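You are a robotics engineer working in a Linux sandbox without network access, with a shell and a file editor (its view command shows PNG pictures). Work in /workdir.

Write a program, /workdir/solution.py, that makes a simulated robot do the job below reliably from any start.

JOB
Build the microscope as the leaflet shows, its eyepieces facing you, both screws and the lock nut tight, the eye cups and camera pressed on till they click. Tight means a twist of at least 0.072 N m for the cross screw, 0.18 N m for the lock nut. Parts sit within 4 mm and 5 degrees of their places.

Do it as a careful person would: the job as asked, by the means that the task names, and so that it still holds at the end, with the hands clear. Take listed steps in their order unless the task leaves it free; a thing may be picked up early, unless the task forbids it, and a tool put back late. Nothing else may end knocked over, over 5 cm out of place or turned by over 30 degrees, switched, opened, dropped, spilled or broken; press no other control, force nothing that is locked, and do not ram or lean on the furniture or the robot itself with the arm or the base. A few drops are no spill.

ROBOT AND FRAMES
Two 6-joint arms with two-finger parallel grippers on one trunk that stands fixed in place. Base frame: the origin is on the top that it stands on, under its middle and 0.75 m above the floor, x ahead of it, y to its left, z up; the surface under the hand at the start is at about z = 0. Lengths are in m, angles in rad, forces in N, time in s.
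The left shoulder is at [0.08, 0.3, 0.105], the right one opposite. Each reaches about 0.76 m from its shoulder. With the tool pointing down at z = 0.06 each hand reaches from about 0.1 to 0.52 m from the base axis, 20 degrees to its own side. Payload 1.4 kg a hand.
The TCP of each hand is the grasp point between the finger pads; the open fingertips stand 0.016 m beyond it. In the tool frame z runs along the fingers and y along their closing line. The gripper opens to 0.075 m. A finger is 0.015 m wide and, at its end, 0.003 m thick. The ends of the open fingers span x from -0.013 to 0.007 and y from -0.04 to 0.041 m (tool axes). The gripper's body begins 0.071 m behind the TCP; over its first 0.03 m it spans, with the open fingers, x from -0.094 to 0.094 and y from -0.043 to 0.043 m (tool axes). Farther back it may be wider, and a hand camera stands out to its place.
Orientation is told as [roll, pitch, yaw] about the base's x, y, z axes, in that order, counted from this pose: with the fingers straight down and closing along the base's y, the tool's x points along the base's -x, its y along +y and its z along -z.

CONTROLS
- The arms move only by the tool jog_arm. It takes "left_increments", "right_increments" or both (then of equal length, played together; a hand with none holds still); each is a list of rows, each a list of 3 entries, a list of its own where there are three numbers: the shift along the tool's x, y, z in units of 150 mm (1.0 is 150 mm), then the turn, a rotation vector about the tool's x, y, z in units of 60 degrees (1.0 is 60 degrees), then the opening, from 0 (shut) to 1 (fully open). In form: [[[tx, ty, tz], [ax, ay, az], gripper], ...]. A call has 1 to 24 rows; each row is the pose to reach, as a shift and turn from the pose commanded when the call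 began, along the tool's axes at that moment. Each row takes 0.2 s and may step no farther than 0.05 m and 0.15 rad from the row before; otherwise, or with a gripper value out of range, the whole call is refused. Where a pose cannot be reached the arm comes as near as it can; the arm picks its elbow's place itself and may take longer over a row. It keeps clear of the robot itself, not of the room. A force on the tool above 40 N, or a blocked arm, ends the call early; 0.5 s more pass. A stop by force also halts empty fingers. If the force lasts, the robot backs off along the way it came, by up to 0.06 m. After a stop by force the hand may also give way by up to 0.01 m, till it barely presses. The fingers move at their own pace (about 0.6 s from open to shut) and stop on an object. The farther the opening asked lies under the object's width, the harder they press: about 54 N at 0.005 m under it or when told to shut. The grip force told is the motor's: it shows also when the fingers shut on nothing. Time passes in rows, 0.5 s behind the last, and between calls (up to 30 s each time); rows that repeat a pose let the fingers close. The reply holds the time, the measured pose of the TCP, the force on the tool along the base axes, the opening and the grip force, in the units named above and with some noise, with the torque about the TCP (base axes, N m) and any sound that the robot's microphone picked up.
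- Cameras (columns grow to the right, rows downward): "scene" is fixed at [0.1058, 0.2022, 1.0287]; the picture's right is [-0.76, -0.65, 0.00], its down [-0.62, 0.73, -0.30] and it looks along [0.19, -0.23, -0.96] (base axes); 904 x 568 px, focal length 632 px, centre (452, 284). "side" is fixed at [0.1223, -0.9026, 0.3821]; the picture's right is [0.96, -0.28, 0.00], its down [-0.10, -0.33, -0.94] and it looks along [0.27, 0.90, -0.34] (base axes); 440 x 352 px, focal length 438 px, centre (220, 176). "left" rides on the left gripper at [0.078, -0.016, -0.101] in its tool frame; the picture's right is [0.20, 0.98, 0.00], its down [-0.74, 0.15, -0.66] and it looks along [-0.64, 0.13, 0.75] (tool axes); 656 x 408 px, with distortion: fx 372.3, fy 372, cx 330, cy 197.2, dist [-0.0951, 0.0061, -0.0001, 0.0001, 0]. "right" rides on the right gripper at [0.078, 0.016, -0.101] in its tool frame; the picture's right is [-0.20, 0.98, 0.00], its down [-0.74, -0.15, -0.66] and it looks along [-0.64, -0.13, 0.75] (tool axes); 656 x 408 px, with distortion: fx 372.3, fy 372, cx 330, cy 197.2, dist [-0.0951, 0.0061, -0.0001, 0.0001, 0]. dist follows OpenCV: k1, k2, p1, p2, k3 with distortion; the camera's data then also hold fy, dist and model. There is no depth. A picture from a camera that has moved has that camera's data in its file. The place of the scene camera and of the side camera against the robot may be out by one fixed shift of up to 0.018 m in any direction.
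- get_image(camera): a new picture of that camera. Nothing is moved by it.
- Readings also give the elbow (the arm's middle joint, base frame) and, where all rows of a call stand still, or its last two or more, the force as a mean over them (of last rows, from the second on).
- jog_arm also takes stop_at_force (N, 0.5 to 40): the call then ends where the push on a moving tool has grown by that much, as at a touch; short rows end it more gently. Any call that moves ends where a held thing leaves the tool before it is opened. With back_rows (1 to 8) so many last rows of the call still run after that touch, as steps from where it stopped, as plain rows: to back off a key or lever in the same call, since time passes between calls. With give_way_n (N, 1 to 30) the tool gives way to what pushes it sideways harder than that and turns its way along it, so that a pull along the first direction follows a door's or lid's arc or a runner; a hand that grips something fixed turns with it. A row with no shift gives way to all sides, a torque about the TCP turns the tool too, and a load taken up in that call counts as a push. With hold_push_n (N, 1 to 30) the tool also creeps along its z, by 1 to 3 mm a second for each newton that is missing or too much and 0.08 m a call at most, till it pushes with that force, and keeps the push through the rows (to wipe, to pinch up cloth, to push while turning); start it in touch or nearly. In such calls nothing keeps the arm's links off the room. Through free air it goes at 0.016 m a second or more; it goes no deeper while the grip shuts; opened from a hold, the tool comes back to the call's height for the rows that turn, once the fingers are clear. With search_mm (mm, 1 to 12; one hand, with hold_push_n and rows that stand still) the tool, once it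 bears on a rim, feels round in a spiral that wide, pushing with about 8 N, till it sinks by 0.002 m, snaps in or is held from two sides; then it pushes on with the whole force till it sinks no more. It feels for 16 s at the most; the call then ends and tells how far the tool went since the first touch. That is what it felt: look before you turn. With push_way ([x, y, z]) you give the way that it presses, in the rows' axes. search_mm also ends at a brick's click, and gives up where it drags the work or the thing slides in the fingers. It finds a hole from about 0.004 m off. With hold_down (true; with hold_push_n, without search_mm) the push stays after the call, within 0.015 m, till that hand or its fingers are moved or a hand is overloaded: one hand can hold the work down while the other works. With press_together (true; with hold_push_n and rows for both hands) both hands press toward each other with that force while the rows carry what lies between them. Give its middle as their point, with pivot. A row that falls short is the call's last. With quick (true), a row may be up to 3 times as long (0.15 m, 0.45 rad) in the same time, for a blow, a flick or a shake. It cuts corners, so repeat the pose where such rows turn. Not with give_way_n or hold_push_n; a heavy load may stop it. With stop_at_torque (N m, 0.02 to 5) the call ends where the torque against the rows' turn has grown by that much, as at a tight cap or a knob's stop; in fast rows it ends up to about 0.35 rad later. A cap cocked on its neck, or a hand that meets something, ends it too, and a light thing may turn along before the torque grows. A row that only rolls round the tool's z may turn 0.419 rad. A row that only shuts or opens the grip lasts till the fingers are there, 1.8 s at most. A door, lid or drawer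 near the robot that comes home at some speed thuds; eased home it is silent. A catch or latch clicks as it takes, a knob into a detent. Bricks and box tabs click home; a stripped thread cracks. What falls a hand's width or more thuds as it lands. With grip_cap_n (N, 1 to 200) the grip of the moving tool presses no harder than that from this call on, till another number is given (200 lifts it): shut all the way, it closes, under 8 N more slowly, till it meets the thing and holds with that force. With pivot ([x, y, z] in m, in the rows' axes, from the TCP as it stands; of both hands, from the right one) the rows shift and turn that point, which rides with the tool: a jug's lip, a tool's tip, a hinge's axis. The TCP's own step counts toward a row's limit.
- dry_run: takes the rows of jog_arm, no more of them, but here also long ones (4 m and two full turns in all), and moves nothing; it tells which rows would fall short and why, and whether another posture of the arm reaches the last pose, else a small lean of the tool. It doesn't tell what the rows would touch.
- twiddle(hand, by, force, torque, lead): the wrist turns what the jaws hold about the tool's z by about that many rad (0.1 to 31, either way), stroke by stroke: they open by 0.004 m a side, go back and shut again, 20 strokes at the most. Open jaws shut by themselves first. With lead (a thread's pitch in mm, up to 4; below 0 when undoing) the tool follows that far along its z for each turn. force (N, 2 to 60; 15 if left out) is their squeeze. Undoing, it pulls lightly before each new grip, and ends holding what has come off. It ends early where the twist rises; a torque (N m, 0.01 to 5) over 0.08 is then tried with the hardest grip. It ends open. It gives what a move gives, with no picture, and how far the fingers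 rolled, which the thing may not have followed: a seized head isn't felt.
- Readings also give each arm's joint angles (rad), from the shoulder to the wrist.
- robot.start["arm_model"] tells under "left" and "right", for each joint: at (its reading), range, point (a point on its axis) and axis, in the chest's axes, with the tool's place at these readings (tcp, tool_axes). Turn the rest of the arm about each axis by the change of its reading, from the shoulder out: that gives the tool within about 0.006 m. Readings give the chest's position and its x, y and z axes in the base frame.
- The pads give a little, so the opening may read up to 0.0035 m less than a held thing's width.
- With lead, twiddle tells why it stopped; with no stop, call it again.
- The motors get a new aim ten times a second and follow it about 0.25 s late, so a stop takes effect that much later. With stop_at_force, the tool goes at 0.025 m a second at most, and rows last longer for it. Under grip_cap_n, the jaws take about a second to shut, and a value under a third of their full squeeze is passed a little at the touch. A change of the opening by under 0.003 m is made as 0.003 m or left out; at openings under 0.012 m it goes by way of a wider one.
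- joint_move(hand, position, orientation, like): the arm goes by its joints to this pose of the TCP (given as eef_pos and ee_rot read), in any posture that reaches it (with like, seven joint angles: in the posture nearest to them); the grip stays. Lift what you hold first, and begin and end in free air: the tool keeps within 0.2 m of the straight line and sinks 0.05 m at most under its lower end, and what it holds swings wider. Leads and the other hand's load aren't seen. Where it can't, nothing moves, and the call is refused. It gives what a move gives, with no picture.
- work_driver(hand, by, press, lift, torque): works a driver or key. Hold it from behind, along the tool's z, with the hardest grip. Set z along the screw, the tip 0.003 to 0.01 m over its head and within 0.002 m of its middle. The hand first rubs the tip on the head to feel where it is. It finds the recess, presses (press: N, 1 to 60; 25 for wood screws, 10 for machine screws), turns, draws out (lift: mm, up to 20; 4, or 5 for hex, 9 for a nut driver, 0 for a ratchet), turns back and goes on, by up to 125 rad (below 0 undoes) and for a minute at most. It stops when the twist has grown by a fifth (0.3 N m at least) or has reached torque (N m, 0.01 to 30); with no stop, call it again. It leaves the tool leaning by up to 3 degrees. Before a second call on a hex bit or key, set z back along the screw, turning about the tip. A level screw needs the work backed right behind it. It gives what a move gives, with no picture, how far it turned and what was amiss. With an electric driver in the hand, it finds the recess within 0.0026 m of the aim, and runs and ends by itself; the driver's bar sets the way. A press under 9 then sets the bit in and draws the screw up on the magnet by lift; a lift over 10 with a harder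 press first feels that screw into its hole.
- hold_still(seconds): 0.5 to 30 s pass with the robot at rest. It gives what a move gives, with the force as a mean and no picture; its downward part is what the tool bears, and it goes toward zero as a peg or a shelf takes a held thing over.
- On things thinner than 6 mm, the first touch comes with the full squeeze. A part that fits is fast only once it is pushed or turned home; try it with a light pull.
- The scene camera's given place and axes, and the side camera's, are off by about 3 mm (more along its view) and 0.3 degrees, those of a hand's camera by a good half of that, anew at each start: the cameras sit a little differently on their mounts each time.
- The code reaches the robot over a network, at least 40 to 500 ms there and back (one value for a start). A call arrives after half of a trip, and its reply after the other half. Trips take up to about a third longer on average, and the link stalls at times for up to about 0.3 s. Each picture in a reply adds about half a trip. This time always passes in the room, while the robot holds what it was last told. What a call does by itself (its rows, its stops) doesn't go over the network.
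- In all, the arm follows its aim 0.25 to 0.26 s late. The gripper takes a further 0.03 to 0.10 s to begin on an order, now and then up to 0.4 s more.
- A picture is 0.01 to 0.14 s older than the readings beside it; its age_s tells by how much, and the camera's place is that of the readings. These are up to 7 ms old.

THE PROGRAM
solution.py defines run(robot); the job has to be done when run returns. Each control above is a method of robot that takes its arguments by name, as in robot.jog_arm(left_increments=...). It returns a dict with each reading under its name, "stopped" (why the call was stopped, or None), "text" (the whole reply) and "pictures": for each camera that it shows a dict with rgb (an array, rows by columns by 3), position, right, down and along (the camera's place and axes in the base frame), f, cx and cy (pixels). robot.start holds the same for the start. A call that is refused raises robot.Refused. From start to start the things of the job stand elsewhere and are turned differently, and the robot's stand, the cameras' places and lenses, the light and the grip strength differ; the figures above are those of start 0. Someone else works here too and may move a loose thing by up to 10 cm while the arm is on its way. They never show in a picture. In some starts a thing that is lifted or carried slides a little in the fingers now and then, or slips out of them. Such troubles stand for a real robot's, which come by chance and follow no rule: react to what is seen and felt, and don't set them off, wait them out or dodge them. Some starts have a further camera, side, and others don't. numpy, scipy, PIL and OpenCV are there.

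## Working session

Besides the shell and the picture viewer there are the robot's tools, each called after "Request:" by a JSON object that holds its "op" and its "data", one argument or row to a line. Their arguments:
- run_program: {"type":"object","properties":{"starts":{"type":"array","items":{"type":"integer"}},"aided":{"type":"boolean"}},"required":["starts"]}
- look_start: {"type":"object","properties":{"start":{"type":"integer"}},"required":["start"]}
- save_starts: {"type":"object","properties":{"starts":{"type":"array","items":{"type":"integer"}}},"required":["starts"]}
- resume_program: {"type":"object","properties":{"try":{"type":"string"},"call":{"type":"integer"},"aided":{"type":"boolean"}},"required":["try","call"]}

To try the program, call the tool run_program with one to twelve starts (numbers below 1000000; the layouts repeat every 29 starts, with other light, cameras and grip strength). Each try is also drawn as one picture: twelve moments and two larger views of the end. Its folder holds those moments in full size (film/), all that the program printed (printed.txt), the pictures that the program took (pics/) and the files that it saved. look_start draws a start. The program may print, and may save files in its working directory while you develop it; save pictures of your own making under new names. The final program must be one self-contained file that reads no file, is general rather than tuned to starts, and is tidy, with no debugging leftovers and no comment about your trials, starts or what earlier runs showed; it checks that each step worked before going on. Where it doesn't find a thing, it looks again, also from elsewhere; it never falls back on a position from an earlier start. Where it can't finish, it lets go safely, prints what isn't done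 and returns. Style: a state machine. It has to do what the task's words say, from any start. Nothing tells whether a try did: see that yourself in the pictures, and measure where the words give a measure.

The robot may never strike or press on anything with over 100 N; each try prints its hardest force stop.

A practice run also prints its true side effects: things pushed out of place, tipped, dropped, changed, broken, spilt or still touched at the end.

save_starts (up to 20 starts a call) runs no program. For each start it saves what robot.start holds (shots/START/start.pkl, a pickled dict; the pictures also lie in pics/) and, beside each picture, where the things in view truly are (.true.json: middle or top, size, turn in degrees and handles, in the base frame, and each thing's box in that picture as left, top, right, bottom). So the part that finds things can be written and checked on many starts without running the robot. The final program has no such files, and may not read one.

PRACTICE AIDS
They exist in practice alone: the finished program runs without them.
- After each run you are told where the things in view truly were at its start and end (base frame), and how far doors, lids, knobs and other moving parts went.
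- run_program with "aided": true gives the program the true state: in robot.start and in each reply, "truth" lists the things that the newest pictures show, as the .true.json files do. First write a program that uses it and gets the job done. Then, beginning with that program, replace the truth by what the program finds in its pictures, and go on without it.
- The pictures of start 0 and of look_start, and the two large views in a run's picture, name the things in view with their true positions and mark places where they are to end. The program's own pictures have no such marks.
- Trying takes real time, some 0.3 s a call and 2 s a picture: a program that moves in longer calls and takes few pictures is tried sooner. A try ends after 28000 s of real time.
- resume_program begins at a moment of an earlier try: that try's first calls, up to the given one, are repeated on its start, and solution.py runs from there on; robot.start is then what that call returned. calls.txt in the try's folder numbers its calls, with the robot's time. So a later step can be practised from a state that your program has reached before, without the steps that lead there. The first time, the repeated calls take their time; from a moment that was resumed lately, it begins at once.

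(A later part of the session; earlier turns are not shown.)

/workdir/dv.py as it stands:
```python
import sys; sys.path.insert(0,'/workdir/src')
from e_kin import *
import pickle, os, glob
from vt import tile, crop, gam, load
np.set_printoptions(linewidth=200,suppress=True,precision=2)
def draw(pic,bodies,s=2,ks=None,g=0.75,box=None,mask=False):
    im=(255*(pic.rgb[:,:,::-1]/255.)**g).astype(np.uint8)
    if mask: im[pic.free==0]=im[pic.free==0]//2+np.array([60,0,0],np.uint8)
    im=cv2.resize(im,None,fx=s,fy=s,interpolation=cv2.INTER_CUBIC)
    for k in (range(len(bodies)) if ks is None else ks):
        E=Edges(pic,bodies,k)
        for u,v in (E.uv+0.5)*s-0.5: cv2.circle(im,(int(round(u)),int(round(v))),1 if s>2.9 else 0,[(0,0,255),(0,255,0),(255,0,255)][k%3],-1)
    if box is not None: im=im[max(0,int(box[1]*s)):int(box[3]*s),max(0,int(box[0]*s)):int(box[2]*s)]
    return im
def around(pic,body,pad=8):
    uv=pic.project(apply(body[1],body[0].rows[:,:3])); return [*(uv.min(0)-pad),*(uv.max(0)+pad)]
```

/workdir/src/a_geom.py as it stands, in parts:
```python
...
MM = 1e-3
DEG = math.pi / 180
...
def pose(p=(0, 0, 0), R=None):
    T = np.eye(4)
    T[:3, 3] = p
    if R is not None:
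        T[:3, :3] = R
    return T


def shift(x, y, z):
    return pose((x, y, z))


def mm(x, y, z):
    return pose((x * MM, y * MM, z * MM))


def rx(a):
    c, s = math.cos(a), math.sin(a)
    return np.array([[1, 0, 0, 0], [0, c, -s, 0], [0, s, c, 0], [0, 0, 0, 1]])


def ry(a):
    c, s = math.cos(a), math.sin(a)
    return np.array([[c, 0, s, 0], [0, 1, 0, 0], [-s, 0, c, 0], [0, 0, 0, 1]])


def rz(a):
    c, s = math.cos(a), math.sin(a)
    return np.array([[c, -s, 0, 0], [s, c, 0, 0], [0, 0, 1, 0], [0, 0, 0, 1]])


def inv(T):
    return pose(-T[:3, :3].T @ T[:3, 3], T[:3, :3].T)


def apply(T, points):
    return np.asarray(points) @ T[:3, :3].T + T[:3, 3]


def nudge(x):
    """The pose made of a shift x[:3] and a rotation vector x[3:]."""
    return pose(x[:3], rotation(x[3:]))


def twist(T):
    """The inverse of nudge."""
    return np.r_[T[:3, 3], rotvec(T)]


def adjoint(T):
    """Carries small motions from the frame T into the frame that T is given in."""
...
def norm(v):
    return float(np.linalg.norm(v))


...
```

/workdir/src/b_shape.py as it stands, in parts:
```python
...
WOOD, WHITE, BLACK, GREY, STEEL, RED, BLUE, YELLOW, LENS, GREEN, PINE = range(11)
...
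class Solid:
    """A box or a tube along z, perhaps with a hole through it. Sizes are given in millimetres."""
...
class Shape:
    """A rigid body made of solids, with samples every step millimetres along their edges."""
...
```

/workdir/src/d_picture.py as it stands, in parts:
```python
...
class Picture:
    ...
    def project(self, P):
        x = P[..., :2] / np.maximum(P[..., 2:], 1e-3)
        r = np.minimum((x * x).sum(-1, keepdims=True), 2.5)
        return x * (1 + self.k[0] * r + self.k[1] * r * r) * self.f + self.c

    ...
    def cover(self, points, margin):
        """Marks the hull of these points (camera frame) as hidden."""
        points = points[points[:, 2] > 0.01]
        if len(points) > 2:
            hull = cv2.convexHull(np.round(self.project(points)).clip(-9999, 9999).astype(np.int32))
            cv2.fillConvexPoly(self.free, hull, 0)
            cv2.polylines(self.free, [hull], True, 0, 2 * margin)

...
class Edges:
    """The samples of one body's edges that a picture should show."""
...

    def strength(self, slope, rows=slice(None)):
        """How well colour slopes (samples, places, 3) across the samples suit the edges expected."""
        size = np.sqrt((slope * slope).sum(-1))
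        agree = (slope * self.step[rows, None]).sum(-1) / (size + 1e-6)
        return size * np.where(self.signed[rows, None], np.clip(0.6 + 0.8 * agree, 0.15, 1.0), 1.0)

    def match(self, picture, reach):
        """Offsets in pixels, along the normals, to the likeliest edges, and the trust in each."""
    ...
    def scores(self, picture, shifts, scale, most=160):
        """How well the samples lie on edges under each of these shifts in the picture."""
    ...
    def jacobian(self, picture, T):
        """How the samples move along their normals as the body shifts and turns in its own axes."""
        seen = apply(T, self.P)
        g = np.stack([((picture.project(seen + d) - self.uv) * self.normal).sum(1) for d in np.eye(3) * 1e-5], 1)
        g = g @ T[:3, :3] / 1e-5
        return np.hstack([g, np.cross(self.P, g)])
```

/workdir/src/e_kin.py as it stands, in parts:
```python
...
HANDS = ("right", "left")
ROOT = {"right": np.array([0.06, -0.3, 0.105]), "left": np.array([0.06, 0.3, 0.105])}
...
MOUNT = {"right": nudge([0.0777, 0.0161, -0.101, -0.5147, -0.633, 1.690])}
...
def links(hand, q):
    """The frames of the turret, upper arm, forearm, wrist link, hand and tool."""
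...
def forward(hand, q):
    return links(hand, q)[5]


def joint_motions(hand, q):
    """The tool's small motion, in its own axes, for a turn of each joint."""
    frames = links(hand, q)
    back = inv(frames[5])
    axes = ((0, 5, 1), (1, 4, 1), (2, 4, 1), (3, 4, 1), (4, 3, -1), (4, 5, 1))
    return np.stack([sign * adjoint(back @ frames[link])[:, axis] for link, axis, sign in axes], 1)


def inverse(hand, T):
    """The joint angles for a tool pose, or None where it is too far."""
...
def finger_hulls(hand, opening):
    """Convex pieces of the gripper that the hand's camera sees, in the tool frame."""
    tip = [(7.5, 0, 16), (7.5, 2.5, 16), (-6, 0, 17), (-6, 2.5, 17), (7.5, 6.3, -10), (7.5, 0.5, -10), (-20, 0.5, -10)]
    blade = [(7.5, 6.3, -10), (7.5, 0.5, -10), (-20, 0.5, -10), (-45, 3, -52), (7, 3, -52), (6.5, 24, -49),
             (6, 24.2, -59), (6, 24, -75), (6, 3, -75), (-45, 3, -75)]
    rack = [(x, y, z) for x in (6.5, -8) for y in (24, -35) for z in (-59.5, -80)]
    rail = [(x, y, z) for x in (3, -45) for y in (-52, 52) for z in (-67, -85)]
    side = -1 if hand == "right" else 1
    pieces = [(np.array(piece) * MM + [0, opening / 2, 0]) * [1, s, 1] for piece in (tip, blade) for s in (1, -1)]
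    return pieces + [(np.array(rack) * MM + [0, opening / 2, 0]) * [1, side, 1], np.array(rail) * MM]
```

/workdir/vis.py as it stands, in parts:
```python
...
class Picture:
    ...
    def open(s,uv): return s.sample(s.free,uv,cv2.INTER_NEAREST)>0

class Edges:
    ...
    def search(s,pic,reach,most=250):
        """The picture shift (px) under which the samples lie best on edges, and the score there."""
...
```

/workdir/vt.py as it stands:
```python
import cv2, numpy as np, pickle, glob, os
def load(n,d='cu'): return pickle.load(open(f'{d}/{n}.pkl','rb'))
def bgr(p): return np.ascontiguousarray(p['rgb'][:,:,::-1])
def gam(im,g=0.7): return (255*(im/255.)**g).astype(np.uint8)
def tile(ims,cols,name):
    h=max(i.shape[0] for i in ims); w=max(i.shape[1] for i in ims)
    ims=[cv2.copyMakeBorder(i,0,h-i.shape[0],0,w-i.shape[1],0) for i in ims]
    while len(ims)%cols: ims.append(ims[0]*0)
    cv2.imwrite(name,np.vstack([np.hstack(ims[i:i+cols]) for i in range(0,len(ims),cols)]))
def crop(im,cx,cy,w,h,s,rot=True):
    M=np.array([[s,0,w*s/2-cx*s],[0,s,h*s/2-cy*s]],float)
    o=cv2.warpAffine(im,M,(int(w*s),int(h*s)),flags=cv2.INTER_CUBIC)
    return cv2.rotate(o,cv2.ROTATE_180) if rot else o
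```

View /workdir/v/a.png

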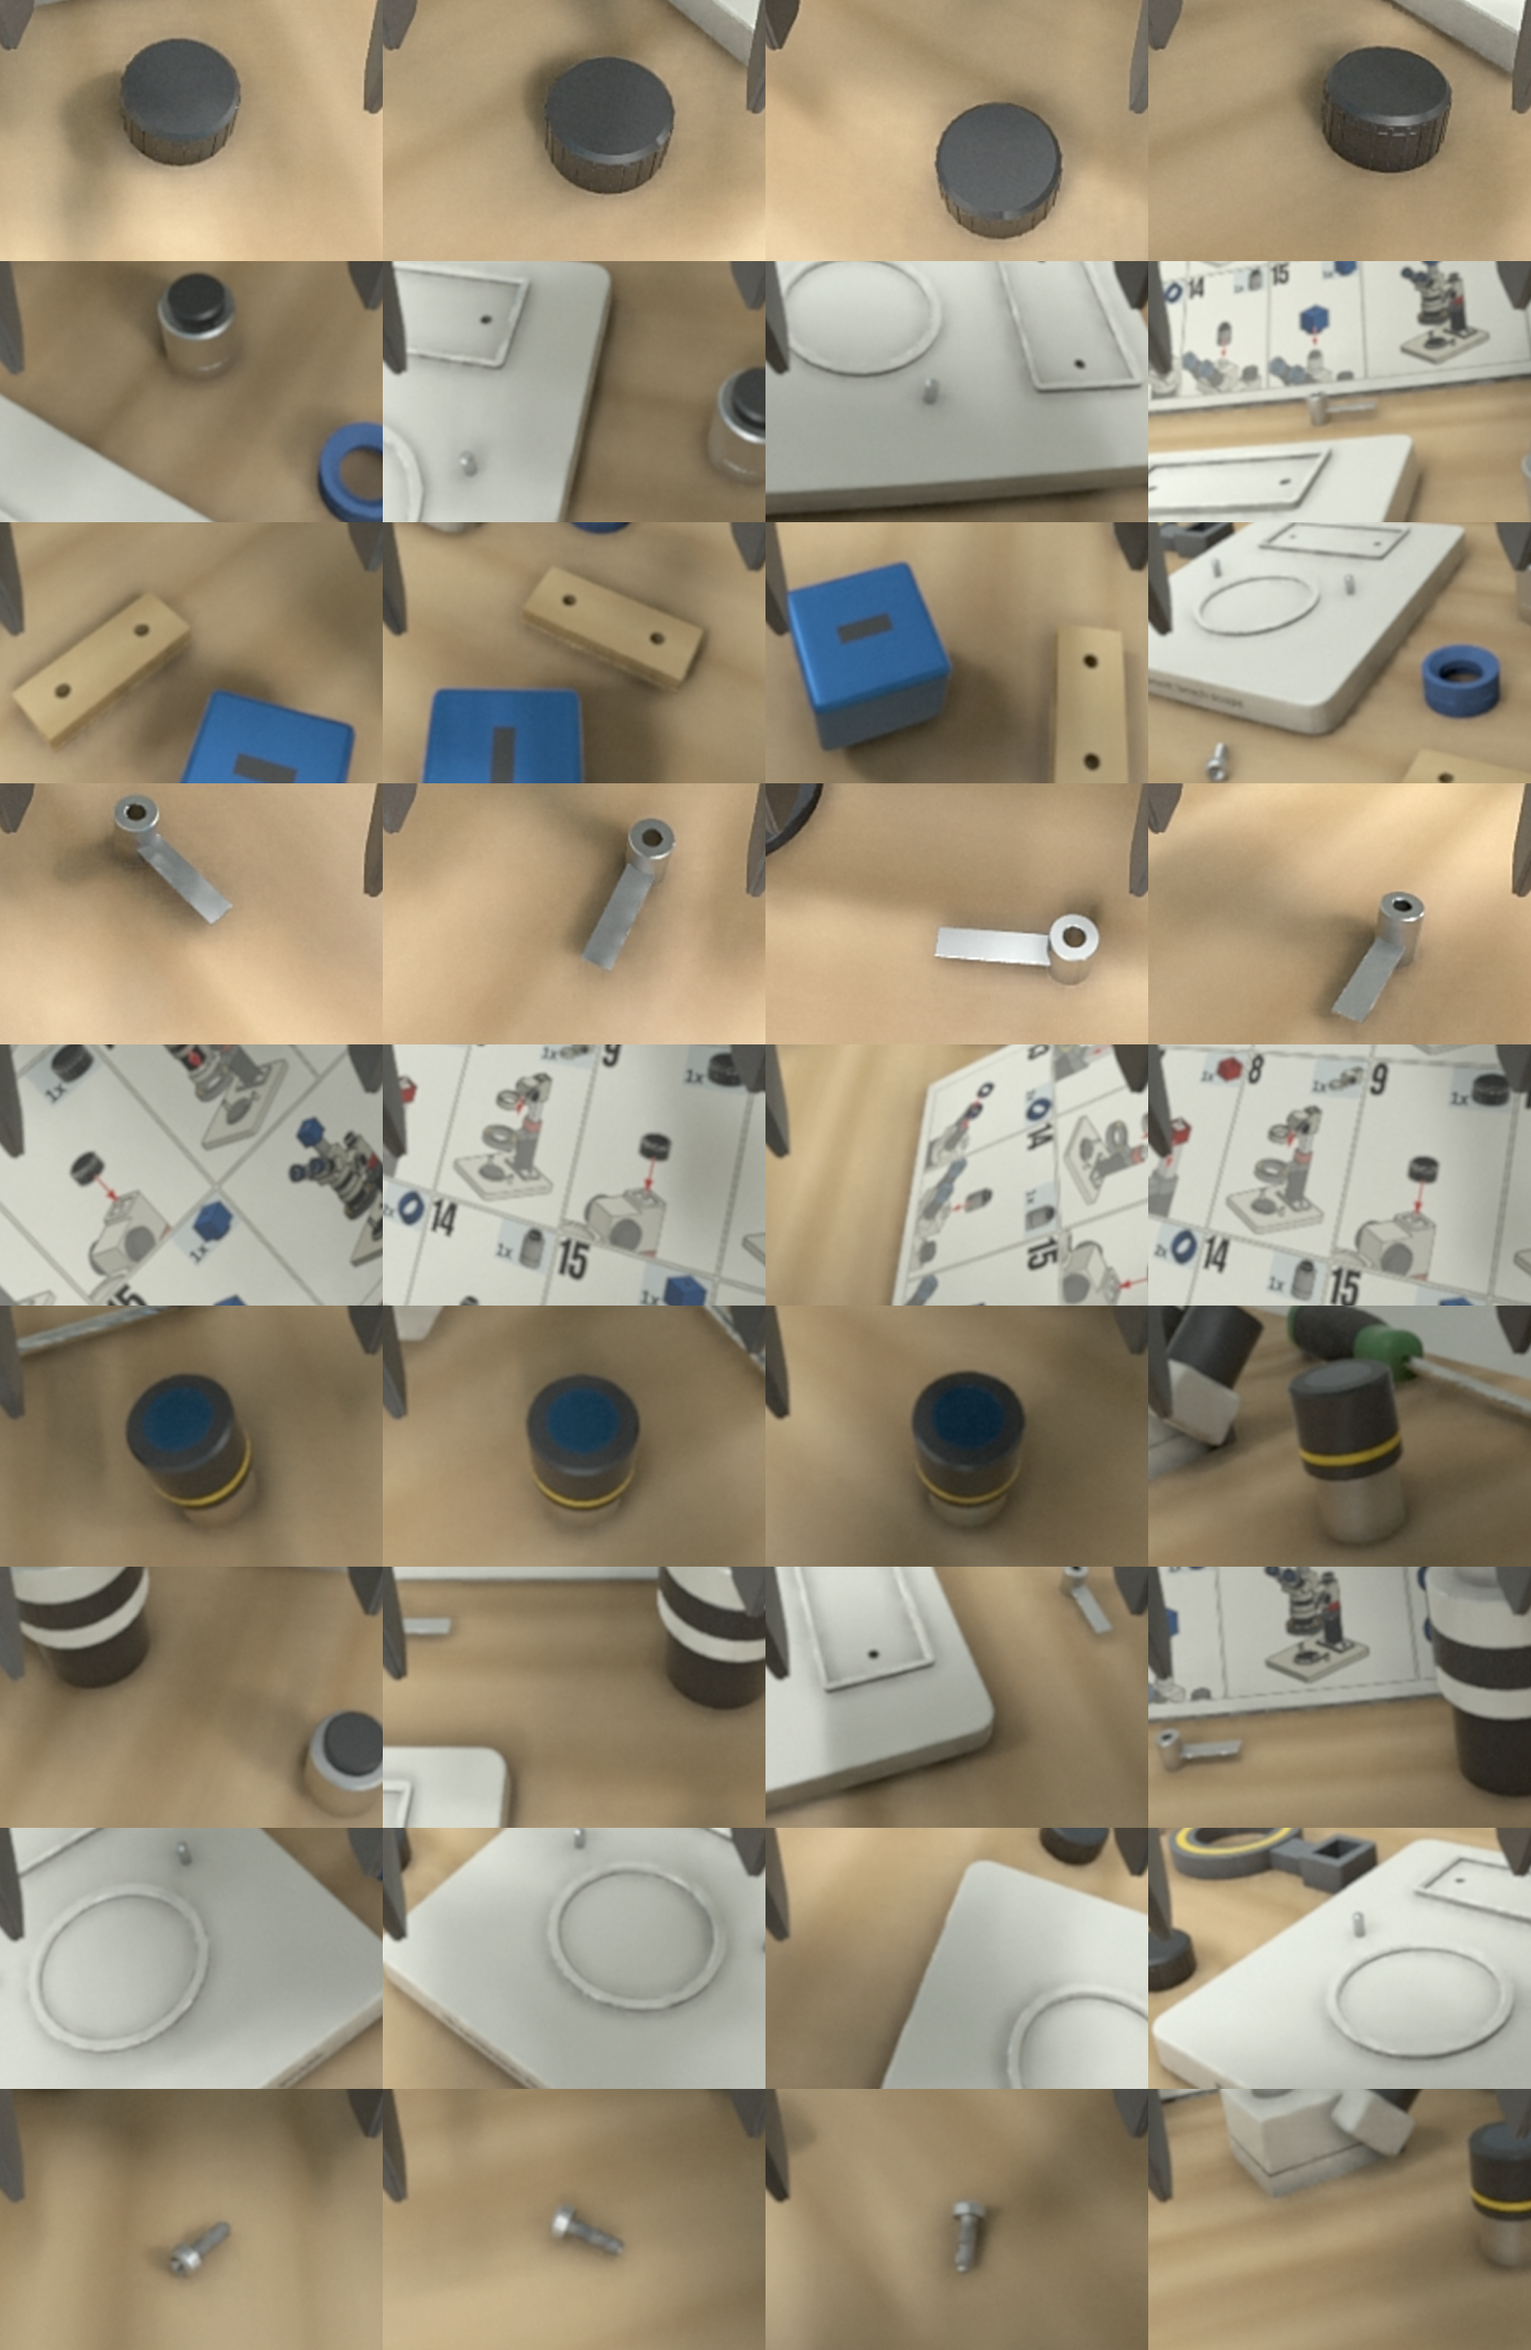

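```bash
cd /workdir; cat > pdev.py <<'EOF'
# parametrised part models (dev only)
import sys; sys.path.insert(0,'/workdir/src')
from b_shape import *
import json, os
M={}; DIM={}
def model(**dims):
    def deco(fn): M[fn.__name__]=fn; DIM[fn.__name__]=dims; return fn
    return deco
@model(h=18,lo=3,w=160,l=200,rh=2.8,ro=69.3,ri=60.5,ry=-30,fw=91,fl=47,fiw=84.5,fil=40.5,fy=60,hd=3.6,hx=32,pd=4.8,px=46,py=-6,pz=28.7)
def base(d): return [Solid(WHITE,(d.lo,d.h),box=(d.w,d.l),corner=10.5,bevel=1.1),
   Solid(WHITE,(d.h,d.h+d.rh),d=d.ro,bore=d.ri,at=(0,d.ry),weight=.5),
   Solid(WHITE,(d.h,d.h+d.rh),box=(d.fw,d.fl),hole=(d.fiw,d.fil),at=(0,d.fy),weight=.5)]+[
   Solid(BLACK,(d.h-1,d.h+.05),d=d.hd,at=(s*d.hx,d.fy),weight=3) for s in (1,-1)]+[
   Solid(GREY,(d.h,d.pz),d=d.pd,at=(s*d.px,d.py),bevel=1) for s in (1,-1)]
@model(d=60,h=7,b=.5)
def disc(d): return [Solid(BLACK,(0,d.h),d=d.d,bevel=d.b)]
@model(d=12,h=17,bore=5,w=8,l=34,z=8.5)
def clip(d): return [Solid(STEEL,(0,d.h),d=d.d,bevel=.4),Solid(BLACK,(d.h-1,d.h+.05),d=d.bore,weight=2),Solid(STEEL,(d.z-.8,d.z),box=(d.l-5,d.w),at=(-(d.l+5)/2,0))]
@model(w=84,l=40,f=6,bw=24,bl=20,h=165,sd=8,top=179,hd=5.5,hx=32)
def column(d): return [Solid(STEEL,(0,d.f),box=(d.w,d.l),bevel=.4),Solid(STEEL,(d.f,d.h),box=(d.bw,d.bl),bevel=.4),Solid(STEEL,(d.h,d.top),d=d.sd)]+[Solid(BLACK,(d.f-1,d.f+.05),d=d.hd,at=(s*d.hx,0),weight=3) for s in (1,-1)]
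@model(w=36,l=32,h=70,iw=25,il=21,b=.6)
def long(d): return [Solid(BLACK,(0,d.h),box=(d.w,d.l),hole=(d.iw,d.il),bevel=d.b)]
@model(w=36,l=32,h=20,iw=25,il=21,b=.6)
def short(d): return [Solid(RED,(0,d.h),box=(d.w,d.l),hole=(d.iw,d.il),bevel=d.b)]
@model(w=36,l=32,h=20,iw=25,il=21,y=-90,ro=90,ri=56,rh=16,yo=78,yi=66,nw=24,nh=12)
def lamp(d): return [Solid(GREY,(0,d.h),box=(d.w,d.l),hole=(d.iw,d.il),bevel=.6),Solid(GREY,(0,d.nh),box=(d.nw,32),at=(0,-31.5),bevel=.5),
   Solid(GREY,(0,d.rh),d=d.ro,bore=d.ri,at=(0,d.y),bevel=.5),Solid(YELLOW,(d.rh-1,d.rh+.1),d=d.yo,bore=d.yi,at=(0,d.y),weight=.6)]
@model(w=36,l=32,h=50,iw=25,il=21,y=-90,ro=62,ri=49,rh=18,bw=38,by0=-16,by1=-60,bh=42,kd=34,ky=-36,kz=24,k0=20,k1=33,b=3)
def focus(d): return [Solid(WHITE,(0,d.h),box=(d.w,d.l),hole=(d.iw,d.il),bevel=.6),Solid(WHITE,(0,d.bh),box=(d.bw,d.by0-d.by1),at=(0,(d.by0+d.by1)/2),bevel=d.b),
   Solid(WHITE,(0,d.rh),d=d.ro,bore=d.ri,at=(0,d.y),bevel=.5)]+[Solid(BLACK,(d.k0,d.k1),d=d.kd,frame=mm(0,d.ky,d.kz)@ry(s*90*DEG),bevel=1) for s in (1,-1)]
@model(d=32,h=17,b=1)
def nut(d): return [Solid(BLACK,(0,d.h),d=d.d,bevel=d.b)]
@model(d0=48,z0=42,d1=56,z1=52,d2=57,z2=72,z3=93,d4=32,z4=102,d5=22,b=2)
def barrel(d): return [Solid(BLACK,(0,d.z0),d=d.d0,bevel=1),Solid(WHITE,(d.z0,d.z1),d=d.d1,bevel=.5),Solid(BLACK,(d.z1,d.z2),d=d.d2,bevel=.3),Solid(WHITE,(d.z2,d.z3),d=d.d1,bevel=d.b),Solid(STEEL,(d.z3,d.z4),d=d.d4,bevel=1),Solid(LENS,(d.z4-1,d.z4+.1),d=d.d5)]
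@model(w=52,l=52,h=54,bd=22,top=62,my=-50,mz=51,a=45,tl=27,td=29,ti=24,tx=32,bw=92,bl=30,bt=16,b=2)
def head(d):
    F=mm(0,d.my,d.mz)@rx(d.a*DEG)
    return [Solid(WHITE,(0,d.h),box=(d.w,d.l),bevel=d.b),Solid(STEEL,(d.h,d.top),d=d.bd,bevel=1),Solid(WHITE,(-d.tl-d.bt,-d.tl),box=(d.bw,d.bl),frame=F,bevel=d.b)]+[Solid(BLACK,(-d.tl,0),d=d.td,bore=d.ti,at=(s*d.tx,0),frame=F,bevel=.3) for s in (1,-1)]
@model(d0=23,z0=20,d1=28,y0=24,y1=26.5,h=44,ld=18,b=1.2)
def eyepiece(d): return [Solid(STEEL,(0,d.z0),d=d.d0,bevel=.6),Solid(BLACK,(d.z0,d.h),d=d.d1,bevel=d.b),Solid(YELLOW,(d.y0,d.y1),d=d.d1+.3,weight=.5),Solid(LENS,(d.h-1,d.h+.1),d=d.ld)]
@model(d=33,h=16,i=21,b=1)
def cup(d): return [Solid(BLUE,(0,d.h),d=d.d,bore=d.i,bevel=d.b)]
@model(d=30,h=33,d1=22,top=41,b=1)
def tube(d): return [Solid(STEEL,(0,d.h),d=d.d,bevel=d.b),Solid(BLACK,(d.h,d.top),d=d.d1,bevel=d.b)]
@model(w=40,l=40,z=10,h=42,d=30,sw=16,sl=7,sy=0,b=2)
def camera(d): return [Solid(BLUE,(0,d.z),d=d.d),Solid(BLUE,(d.z,d.h),box=(d.w,d.l),bevel=d.b),Solid(BLACK,(d.h-1,d.h+.1),box=(d.sw,d.sl),at=(0,d.sy))]
@model(d=5,l=14,hd=9,top=19,b=.8)
def screw(d): return [Solid(STEEL,(0,d.l),d=d.d,bevel=.6),Solid(STEEL,(d.l,d.top),d=d.hd,bevel=d.b)]
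@model(w=60,l=22,h=12,x=16,hd=5.5)
def block(d): return [Solid(PINE,(0,d.h),box=(d.w,d.l),bevel=.4)]+[Solid(BLACK,(d.h-1,d.h+.05),d=d.hd,at=(s*d.x,0),weight=3) for s in (1,-1)]
@model(d=27,l=105,sd=6,sl=85,g=22)
def driver(d):
    F=mm(0,0,d.d/2)@ry(90*DEG)
    return [Solid(BLACK,(-d.l/2,d.l/2-d.g),d=d.d,frame=F,bevel=3),Solid(GREEN,(d.l/2-d.g,d.l/2),d=d.d-1,frame=F,bevel=3),Solid(STEEL,(d.l/2,d.l/2+d.sl),d=d.sd,frame=F)]
if os.path.exists('/workdir/dims.json'):
    for k,v in json.load(open('/workdir/dims.json')).items(): DIM[k].update({a:b for a,b in v.items() if a in DIM[k]})
class D:
    def __init__(s,d): s.__dict__.update(d)
def make(kind,dims=None,like=None):
    sol=M[kind](D(dims or DIM[kind]))
    if like is not None:
        for a,b in zip(sol,like.solids): a.counts=dict(b.counts)
    return Shape(sol,{'base':2.5,'column':2,'lamp':2,'screw':.8,'clip':1}.get(kind,1.5))
EOF
cat > src/f_belief.py <<'EOF'
from e_kin import *
# ---------------------------------------------------------------------------------------------
# What is believed: one Kalman filter over the errors of the arms, the cameras and the parts.


def spread(metres, degrees):
    """A covariance of shifts and turns, from one or three deviations for each."""
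    return np.diag(np.r_[np.broadcast_to(metres, 3), np.broadcast_to(degrees, 3) * DEG] ** 2)


class Belief:
    def __init__(self):
        self.P, self.members = np.zeros((0, 0)), []

    def enter(self, member, covariance):
        n = len(self.P)
        self.P = np.pad(self.P, (0, 6))
        self.P[n:, n:] = covariance
        self.members.append(member)
        return slice(n, n + 6)

    def observe(self, J, H, b):
        """Takes in a measurement of J times the error, given as information H and b."""
        PJ = self.P @ J.T
        gain = np.linalg.inv(np.eye(len(H)) + H @ J @ PJ)
        error = PJ @ gain @ b
        self.P -= PJ @ gain @ H @ PJ.T
        self.P = (self.P + self.P.T) / 2
        for member in self.members:
            member.correct(error[member.slot])


class Numbers:
    """Six uncertain numbers."""

    def __init__(self, belief, values, deviations):
        self.x = np.array(values, float)
        self.slot = belief.enter(self, np.diag(np.square(deviations)))

    def correct(self, error):
        self.x += error


class Frame:
    """An uncertain pose, fixed to a parent or (with none) to the table."""

    def __init__(self, belief, parent, T, covariance):
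        self.belief, self.parent, self.local = belief, parent, T
        self.slot = belief.enter(self, covariance)

    def correct(self, error):
        self.local = self.local @ nudge(error)

    @property
    def T(self):
        return self.local if self.parent is None else self.parent.T @ self.local

    def sensitivity(self):
        """How the pose moves, in its own axes, with the filter's errors."""
        if self.parent is None:
            J = np.zeros((6, len(self.belief.P)))
        else:
            J = adjoint(inv(self.local)) @ self.parent.sensitivity()
        J[:, self.slot] += np.eye(6)
        return J

    def against(self, other):
        """The pose in the frame of other, and its sensitivity."""
        if other is None:
            return self.T, self.sensitivity()
        T = inv(other.T) @ self.T
        return T, self.sensitivity() - adjoint(inv(T)) @ other.sensitivity()

    def doubt(self, other=None):
        J = self.against(other)[1]
        return J @ self.belief.P @ J.T

    def attach(self, parent):
        self.local, J = self.against(parent)
        self.parent, P = parent, self.belief.P
        P[self.slot] = J @ P
        P[:, self.slot] = P @ J.T

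    def loosen(self, covariance):
        self.belief.P[self.slot, self.slot] += covariance

    def reset(self, parent, T, covariance):
        self.parent, self.local, P = parent, T, self.belief.P
        P[self.slot] = P[:, self.slot] = 0
        self.loosen(covariance)

    def measure(self, other, error, covariance, axes=np.eye(6)):
        """Takes in that the pose against other is off by error, along these of its own axes."""
        H = np.linalg.inv(covariance)
        self.belief.observe(axes @ self.against(other)[1], H, H @ error)


class Tool(Frame):
    """Where a hand truly is. Its own pose is the part of the error that changes with the posture."""

    WOBBLE = spread(0.35 * MM, 0.08)

    def __init__(self, belief, hand, q):
        self.hand, self.q, self.load = hand, q, 0.0
        self.root = Frame(belief, None, pose(ROOT[hand]), spread(4 * MM, 0.7))
        self.offsets = Numbers(belief, np.zeros(6), np.array([0.7, 0.7, 0.7, 2, 2, 2.5]) * DEG)
        self.give = Numbers(belief, np.array([0, 0, 0, 0.6, 1.0, 1.0]) * DEG,
                            np.array([0.01, 0.05, 0.08, 0.4, 0.6, 0.6]) * DEG)
        super().__init__(belief, None, np.eye(4), self.WOBBLE)
        self.camera = Frame(belief, self, MOUNT[hand], spread(1.5 * MM, 0.25))

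    def torques(self, q):
        """What the weights turn the joints with."""
        torques = np.zeros(6)
        _, upper, fore, wrist, palm, tool = links(self.hand, q)
        masses = ((1.47, upper, (0, 0, 0.13), 2), (0.98, fore, (0, 0, 0.13), 3), (0.47, wrist, (0, 0, 0.04), 4),
                  (0.4, palm, (0, 0, 0), 5), (0.7, tool, (-0.035, 0, -0.087), 6), (self.load, tool, (0, 0, 0), 6))
        places = np.array([T[:3, 3] for T in (upper, upper, fore, wrist, palm, palm)])
        axes = np.array([(0, 0, 1), upper[:3, 1], fore[:3, 1], wrist[:3, 1], -palm[:3, 0], palm[:3, 2]])
        for mass, T, centre, n in masses:
            lever = apply(T, centre) - places[:n]
            torques[:n] += 9.81 * mass * (lever[:, 0] * axes[:n, 1] - lever[:, 1] * axes[:n, 0])
        return torques

    def true_joints(self, q):
        return q + self.offsets.x + self.give.x * self.torques(q)

    def at(self, q):
        return self.root.T @ pose(-ROOT[self.hand]) @ forward(self.hand, self.true_joints(q)) @ self.local

    def joints_for(self, T):
        """The joint readings at which the hand truly has this pose, or None."""
        q = inverse(self.hand, pose(ROOT[self.hand]) @ inv(self.root.T) @ T @ inv(self.local))
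        return None if q is None else q - self.offsets.x - self.give.x * self.torques(q - self.offsets.x)

    @property
    def T(self):
        return self.at(self.q)

    def sensitivity(self):
        J = adjoint(inv(self.T) @ self.root.T) @ self.root.sensitivity()
        J[:, self.offsets.slot] = joint_motions(self.hand, self.true_joints(self.q))
        J[:, self.give.slot] = J[:, self.offsets.slot] * self.torques(self.q)
        J[:, self.slot] = np.eye(6)
        return J

    def read(self, T):
        """Takes a new reading of the pose."""
        q = inverse(self.hand, T)
        if q is not None:
            kept, P = math.exp(-norm(q - self.q) / 0.8), self.belief.P
            self.q, self.local = q, nudge(kept * twist(self.local))
            P[self.slot] *= kept
            P[:, self.slot] *= kept
            self.loosen((1 - kept ** 2) * self.WOBBLE)
EOF
python3 - <<'EOF'
import sys; sys.path.insert(0,'/workdir')
from dv import *
d=load('nut_0'); print(d.keys(), d['rep'].keys())
print(os.listdir('runs/006_start0/d')[:5], len(os.listdir('runs/006_start0/d')), len(os.listdir('runs/007_start0/d')))
print(open('runs/007_start0/solution.py').read()); print(open('runs/006_start0/solution.py').read())
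EOF
```

```text
dict_keys(['position', 'right', 'down', 'along', 'f', 'cx', 'cy', 'fy', 'dist', 'model', 'age_s', 'rgb', 'rep', 'hand', 'cmd']) dict_keys(['stopped', 'time_s', 'left_eef_pos', 'left_ee_rot', 'left_wrist_force', 'left_wrist_torque', 'left_gripper_width', 'left_grip_force', 'left_joint angles', 'left_elbow', 'right_eef_pos', 'right_ee_rot', 'right_wrist_force', 'right_wrist_torque', 'right_gripper_width', 'right_grip_force', 'right_joint angles', 'right_elbow', "left joints allow a turn about the tool's z of", 'chest position', 'chest axes', 'truth'])
['zoom_barrel9_2.pkl', 'cross_screw15_2.pkl', 'cross_screw15_0.pkl', 'cross_screw15_1.pkl', 'eyepiece12_3.pkl'] 27 69
import sys; sys.path.insert(0,'/workdir')
from devlib import *
def run(robot):
    A={h:Arm(robot,h) for h in ('left','right')}
    T={t['name']+str(i):t for i,t in enumerate(robot.start['truth'] if isinstance(robot.start['truth'],list) else robot.start['truth']['things'])}
    parts={n.replace(' ','_'):t['centre'] for n,t in T.items()}
    parts.update(nut=[.272,.064,.008],cupa=[.284,-.185,.008],cam=[.149,-.221,.02],block=[.22,-.218,.01],driver=[.39,-.447,.01])
    tall=[(t['centre'][0],t['centre'][1],t['foot_top_z'][1],max(t['size'][:2])/2) for t in T.values()]+[(.149,-.221,.045,.03)]
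    def clear(p,R):
        pts=[p+R@np.array(v) for v in ([0,.04,.016],[0,-.04,.016],[.09,0,-.1],[-.09,0,-.075],[-.04,.04,-.04],[-.04,-.04,-.04],[0,0,-.07])]
        for q in pts:
            if q[2]<0.04: return False
            if -.31<q[1]<.15 and q[0]>.5+.59*q[2]: return False
            for x,y,h,r in tall:
                if np.hypot(q[0]-x,q[1]-y)<r+0.035 and q[2]<h+0.02: return False
        return True
    for h,a in A.items(): a.joint(a.p+[-0.06,0,0.12],toolR(0,30))
    for n,c in sorted(parts.items(),key=lambda kv:kv[1][1]):
        if os.path.exists(f'/workdir/runs/006_start0/d/{n}_3.pkl'): continue
        a=A['left' if c[1]>0.03 else 'right']; y0=0.3 if a.hand=='left' else -0.3
        az0=np.degrees(np.arctan2(c[1]-y0,c[0]-0.06))
        for k,(daz,tilt) in enumerate(((-70,0),(0,0),(70,0),(0,25))):
            ok=False
            for d in np.arange(0.14+(0.1 if 'base' in n else 0.04 if ('lamp' in n or 'arm' in n or 'driver' in n or 'barrel' in n) else 0.08 if 'column' in n else 0),0.4,0.01):
                for dt in (0,8,16):
                    R=Rz(np.radians(az0))@Ry(-np.radians(tilt+dt))@Rz(np.radians(daz))@R0
                    p=a.aim(c,d,R,(0,-0.27 if d<0.2 else -0.15))
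                    if margin(ik(a.hand,p,R))>0.05 and clear(p,R): ok=True; break
                if ok: break
            if not ok: print('no view',n,k); continue
            def high(p,R):
                q=ik(a.hand,p,R); return fk(a.hand,np.array([q[0],np.clip(q[1],-0.2,0.1),1.6,0.9,0,q[5]*.5]))
            a.joint(*high(a.p,a.R)); a.joint(*high(p,R)); a.joint(p,R,hold=1); savepic(f'{n}_{k}',a.pic(),a)
        a.joint(*high(a.p,a.R))
        if a.hand=='right' and 'base' in n: a.joint([0.3,-0.35,0.25],toolR(0,30))
    L,Rr=A['left'],A['right']
    R=toolR(-75,50); L.joint([0.2,0.1,0.3],R)
    for k,(az,tilt,roll,g) in enumerate(((35,20,55,1),(35,20,-35,1),(35,20,-100,1),(35,20,-35,0),(35,20,55,0),(35,20,10,0.4))):
        Rr.joint([0.3,-0.15,0.23],toolR(az,tilt,roll),g=g,hold=3); savepic(f'grip_{k}',L.pic(),Rr); savepic(f'gripown_{k}',Rr.pic(),Rr)

import sys; sys.path.insert(0,'/workdir')
from devlib import *
def run(robot):
    A={h:Arm(robot,h) for h in ('left','right')}
    T={t['name']+str(i):t for i,t in enumerate(robot.start['truth'] if isinstance(robot.start['truth'],list) else robot.start['truth']['things'])}
    parts={n.replace(' ','_'):t['centre'] for n,t in T.items()}
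    parts.update(nut=[.272,.064,.008],cupa=[.284,-.185,.008],cam=[.149,-.221,.02],block=[.22,-.218,.01],driver=[.39,-.447,.01])
    tall=[(t['centre'][0],t['centre'][1],t['foot_top_z'][1],max(t['size'][:2])/2) for t in T.values()]+[(.149,-.221,.045,.03)]
    def clear(p,R):
        pts=[p+R@np.array(v) for v in ([0,.04,.016],[0,-.04,.016],[.09,0,-.1],[-.09,0,-.075],[-.04,.04,-.04],[-.04,-.04,-.04],[0,0,-.07])]
        for q in pts:
            if q[2]<0.04: return False
            if -.31<q[1]<.15 and q[0]>.5+.59*q[2]: return False
            for x,y,h,r in tall:
                if np.hypot(q[0]-x,q[1]-y)<r+0.035 and q[2]<h+0.02: return False
        return True
    for h,a in A.items(): a.joint(a.p+[-0.06,0,0.12],toolR(0,30))
    for n,c in sorted(parts.items(),key=lambda kv:kv[1][1]):
        a=A['left' if c[1]>0.03 else 'right']; y0=0.3 if a.hand=='left' else -0.3
        az0=np.degrees(np.arctan2(c[1]-y0,c[0]-0.06))
        for k,(daz,tilt) in enumerate(((-70,0),(0,0),(70,0),(0,25))):
            ok=False
            for d in np.arange(0.14+(0.1 if 'base' in n else 0.04 if ('lamp' in n or 'arm' in n or 'driver' in n or 'barrel' in n) else 0.08 if 'column' in n else 0),0.4,0.01):
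                for dt in (0,8,16):
                    R=Rz(np.radians(az0))@Ry(-np.radians(tilt+dt))@Rz(np.radians(daz))@R0
                    p=a.aim(c,d,R,(0,-0.27 if d<0.2 else -0.15))
                    if margin(ik(a.hand,p,R))>0.05 and clear(p,R): ok=True; break
                if ok: break
            if not ok: print('no view',n,k); continue
            def high(p,R):
                q=ik(a.hand,p,R); return fk(a.hand,np.array([q[0],min(q[1],0.1),1.6,0.9,0,q[5]*.5]))
            a.joint(*high(a.p,a.R)); a.joint(*high(p,R)); a.joint(p,R,hold=1); savepic(f'{n}_{k}',a.pic(),a)
        a.joint(*high(a.p,a.R))
        if a.hand=='right' and 'base' in n: a.joint([0.3,-0.35,0.25],toolR(0,30))
    L,Rr=A['left'],A['right']
    R=toolR(-75,50); L.joint([0.2,0.1,0.3],R)
    for k,(az,tilt,roll,g) in enumerate(((35,20,55,1),(35,20,-35,1),(35,20,-100,1),(35,20,-35,0),(35,20,55,0),(35,20,10,0.4))):
        Rr.joint([0.3,-0.15,0.23],toolR(az,tilt,roll),g=g,hold=3); savepic(f'grip_{k}',L.pic(),Rr); savepic(f'gripown_{k}',Rr.pic(),Rr)
```

```bash
cd /workdir; python3 - <<'EOF'
import re
s=open('src/d_picture.py').read()
s=s.replace('''    def strength(self, slope''','''    def follow(self, picture, T):
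        self.uv = picture.project(apply(T, self.P))

    def strength(self, slope''')
s+='''

class Fit:
    """A body's pose in a camera, fitted to a picture's edges under a prior covariance."""

    def __init__(self, picture, bodies, prior):
        self.picture, self.bodies, self.prior = picture, bodies, prior
        self.shape, self.guess = bodies[0]
        self.quality, self.misfit, self.x = 0.0, 0.0, np.zeros(6)
        self.edges = Edges(picture, bodies, 0)
        self.amount = self.edges.weight.sum()

    def solve(self):
        results = [self.refine(x, reach) for x, reach in self.candidates()]
        self.quality, self.misfit, self.x, self.H, self.b = max(results, key=lambda r: r[0] - 0.004 * r[1])
        self.T = self.guess @ nudge(self.x)
        return self

    def candidates(self):
        """Searches the prior for starting points: by shifts in the picture and by its widest other mode."""
        edges, picture, prior = self.edges, self.picture, self.prior
        J = edges.jacobian(picture, self.guess)
        bend = (J.T * edges.weight) @ J / self.amount
        if np.trace(bend @ prior) < 1.0:
            return [(self.x, 2.0)]
        middle = edges.P.mean(0)
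        moved = np.array([apply(self.guess @ nudge(d), middle) for d in np.eye(7, 6) * 1e-5])
        A = (picture.project(moved[:6]) - picture.project(moved[6])).T / 1e-5
        S = A @ prior @ A.T + 0.25 * np.eye(2)
        K = prior @ A.T @ np.linalg.inv(S)
        root = np.linalg.cholesky(prior - K @ A @ prior + 1e-12 * np.eye(6))
        size, modes = np.linalg.eigh(root.T @ bend @ root)
        width = np.minimum(3.5 * np.sqrt(np.diag(S)), 70)
        scale = 1 if width.max() < 14 else 2 if width.max() < 36 else 3
        shifts = np.stack(np.meshgrid(*(np.arange(-(w // scale), w // scale + 1) * scale for w in width)), -1)
        shifts = shifts.reshape(-1, 2)
        cost = (shifts @ np.linalg.inv(S) * shifts).sum(1)
        shifts, cost = shifts[cost < 14], cost[cost < 14]
        count = min(int(3 * math.sqrt(size[-1]) / (1.2 * scale)), 5)
        found = []
        for amount in np.arange(-count, count + 1) * 3 / (count + 0.5):
            x = root @ modes[:, -1] * amount
            edges.follow(picture, self.guess @ nudge(x))
            score = edges.scores(picture, shifts, scale) - 0.003 * (cost + amount ** 2)
            found.append((score.max(), x + K @ shifts[score.argmax()]))
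        found.sort(key=lambda f: -f[0])
        return [(x, 1.5 + scale + min(math.sqrt(size[-2]), 3)) for _, x in found[:2]]

    def refine(self, x, reach):
        picture, firmness = self.picture, np.linalg.inv(self.prior + 1e-12 * np.eye(6))
        for i, r in enumerate(np.geomspace(reach, 1.1, 3 if reach <= 2 else 5)):
            T = self.guess @ nudge(x)
            edges = self.edges if reach <= 2 else Edges(picture, [(self.shape, T)] + self.bodies[1:], 0) if i % 3 == 0 else edges
            if edges.weight.sum() < 0.3 * self.amount:
                return 0.0, 0.0, x, np.zeros((6, 6)), np.zeros(6)
            edges.follow(picture, T)
            offset, trust = edges.match(picture, r)
            J, step = edges.jacobian(picture, T), np.zeros(6)
            for _ in range(3):
                weight = trust * edges.weight * 2.5 / r ** 2 / (1 + (2 * (offset - J @ step) / r) ** 2) ** 2
                H, b = (J.T * weight) @ J, (J.T * weight) @ (offset + J @ x)
                step = np.linalg.solve(H + firmness, b) - x
            x = x + step
        hits = trust * (np.abs(offset - J @ step) < 1.1)
        return hits @ edges.weight / edges.weight.sum(), x @ firmness @ x, x, H, b

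    def information(self):
        """The fit as a measurement, no finer than the models and the lens are."""
        centre = self.shape.centre
        error = 0.1 * MM + 0.12 * norm(apply(self.T, centre)) / self.picture.f[0]
        A = adjoint(pose(centre))
        damping = np.linalg.inv(np.eye(6) + self.H @ A @ spread(error, error / self.shape.radius / DEG) @ A.T)
        return damping @ self.H, damping @ self.b
'''
open('src/d_picture.py','w').write(s)
f=open('src/f_belief.py').read()
m=re.search(r'def spread.*?\n\n\n',f,re.S); f=f.replace(m.group(0),''); open('src/f_belief.py','w').write(f)
g=open('src/a_geom.py').read()+'\n\n'+m.group(0).rstrip()+'\n'; open('src/a_geom.py','w').write(g)
k=open('src/e_kin.py').read()
k=k.replace("(-20, 0.5, -10)]","(-24, 0, -10)]").replace("(-20, 0.5, -10), (-45, 3, -52)","(-24, 0, -10), (-60, 0, -52)").replace("(-45, 3, -75)]","(-60, 0, -75)]")
open('src/e_kin.py','w').write(k)
EOF
cat > t1.py <<'EOF'
from dv import *
from f_belief import *
import pdev, time, json
SH={k:pdev.make(k) for k in pdev.M}
NAMES={'microscope base':'base','stage disc':'disc','stage clip':'clip','upright column':'column','long spacer':'long','ring lamp':'lamp','short spacer':'short','focus arm':'focus','zoom barrel':'barrel','binocular head':'head','eyepiece':'eyepiece','camera tube':'tube','cross screw':'screw'}
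def on_table(T,xy,yaw):
    A=adjoint(inv(T)@pose([*T[:2,3],0])); return A@spread(np.array([xy,xy,5e-5]),np.array([.03,.03,yaw]))@A.T
def from_truth(t,kind):
    sh=SH[kind]; R=rz(t['yaw']*DEG)
    if kind=='screw': return pose(t['centre'])@R@mm(0,0,-0.3)@TILT@pose(-sh.centre)
    return shift(*t['centre'][:2],0)@R@shift(-sh.centre[0],-sh.centre[1],0)
TILT=ry(80*DEG)
class W:
    def __init__(s):
        s.B=Belief(); s.tool={h:Tool(s.B,h,np.array([0,.4,1.3,1.4,0,0])) for h in HANDS}; s.parts=[]
    def add(s,kind,T,xy=2*MM,yaw=2):
        p=Frame(s.B,None,T,on_table(T,xy,yaw)); p.kind=kind; s.parts.append(p); return p
    def see(s,data,hand,opening=0.075,verbose=False):
        pic=Picture(data); tool=s.tool[hand]; tool.read(pic.told@inv(MOUNT[hand])); cam=tool.camera
        for h in finger_hulls(hand,opening): pic.cover(apply(inv(cam.local),h),4)
        def bodies(p):
            C=inv(cam.T); return [(SH[x.kind],C@x.T) for x in [p]+[x for x in vis if x is not p]]
        C=inv(cam.T); vis=[]
        for p in s.parts:
            c=apply(C@p.T,SH[p.kind].centre); uv=pic.project(c); r=SH[p.kind].radius*pic.f[0]/max(c[2],.01)
            if c[2]>0 and -r<uv[0]<656+r and -r<uv[1]<408+r and norm(c[:2])<1.6*c[2]: vis.append(p)
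        am={p:Edges(pic,bodies(p),0).weight.sum() for p in vis}; out=[]
        for p in sorted(vis,key=lambda p:-am[p]):
            f=Fit(pic,bodies(p),p.doubt(cam))
            if f.amount<8: continue
            f.solve(); ok=f.quality>0.5 and f.misfit<40
            if ok: s.B.observe(p.against(cam)[1],*f.information())
            out.append((p,f,ok))
        if verbose: print(' '.join(f'{p.kind}:{f.amount:.0f}/{f.quality:.2f}/{f.misfit:.0f}' for p,f,ok in out))
        return pic,[(SH[x.kind],inv(cam.T)@x.T) for x in vis],out
if __name__=='__main__':
    st=sys.argv[1]
    tr=pickle.load(open(f'runs/008_start{st}/truth.pkl','rb')); w=W()
    for t in tr:
        if t['name'] in NAMES: k=NAMES[t['name']]; w.add(k,from_truth(t,k))
    ims=[]
    for k in range(int(sys.argv[2])):
        t0=time.time(); pic,b,out=w.see(load(f'cal_{k}',f'runs/008_start{st}/d'),'right',verbose=k<12)
        if k<6: ims.append(draw(pic,b,1.5,mask=True))
    print(time.time()-t0)
    tile(ims,2,'v/a.png')
    t=w.tool['right']; print(t.offsets.x/DEG,t.give.x/DEG,twist(inv(MOUNT['right'])@t.camera.local)*[1e3,1e3,1e3,57,57,57],twist(t.root.local))
EOF
python3 t1.py 5 20
```

```text
base:404/0.90/5 lamp:221/0.81/0 eyepiece:126/0.62/0 head:50/0.73/0 column:83/0.55/1 short:59/0.78/0 screw:29/0.30/1
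base:503/0.84/2 head:153/0.41/0 barrel:36/0.51/0 screw:13/0.51/0 screw:14/0.82/0
base:397/0.85/3 lamp:372/0.80/1 head:174/0.42/1 column:161/0.60/2 short:48/0.69/0 long:23/0.98/1 screw:22/0.46/0 screw:12/0.14/0 barrel:10/0.51/8
base:489/0.82/6 barrel:307/0.26/3 lamp:229/0.66/0 head:185/0.39/2 eyepiece:103/0.49/2 column:78/0.59/0 screw:21/0.20/0 screw:21/0.65/1
base:477/0.85/3 barrel:274/0.32/5 head:177/0.41/0 lamp:48/0.66/1 eyepiece:31/0.73/0 screw:12/0.44/0
base:432/0.85/7 lamp:133/0.55/3 head:128/0.49/0 barrel:104/0.44/3 eyepiece:47/0.68/1 tube:14/0.82/0 screw:12/0.48/0
base:436/0.82/5 barrel:271/0.46/4 lamp:114/0.65/3 eyepiece:83/0.67/2 eyepiece:66/0.74/0 clip:46/0.55/0 head:44/0.76/0 tube:25/0.91/0 screw:11/0.50/0
base:494/0.82/6 barrel:293/0.38/2 focus:74/0.71/0 short:36/0.57/0 long:30/0.79/0 lamp:28/0.88/0 screw:26/0.56/0
base:473/0.86/9 lamp:340/0.86/2 barrel:139/0.29/2 focus:85/0.86/0 column:69/0.51/0 clip:63/0.34/0 clip:60/0.19/1
base:456/0.88/3 barrel:160/0.39/2 focus:69/0.63/1 column:56/0.63/2 long:41/0.69/0 short:37/0.70/0
base:436/0.81/1 barrel:319/0.45/8 head:158/0.48/1 lamp:112/0.65/2 tube:47/0.84/0 eyepiece:47/0.83/1 eyepiece:28/0.79/0 screw:16/0.58/0 screw:10/0.57/0
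base:429/0.86/3 lamp:364/0.85/1 screw:26/0.42/0 barrel:8/0.10/0
0.051459550857543945
[-0.19  0.63  0.45  1.63  1.64  3.22] [0.   0.01 0.01 0.51 1.29 0.95] [ 1.01 -1.08  0.82  0.06 -0.03 -0.07] [ 0.07 -0.3   0.11 -0.   -0.02 -0.  ]
```

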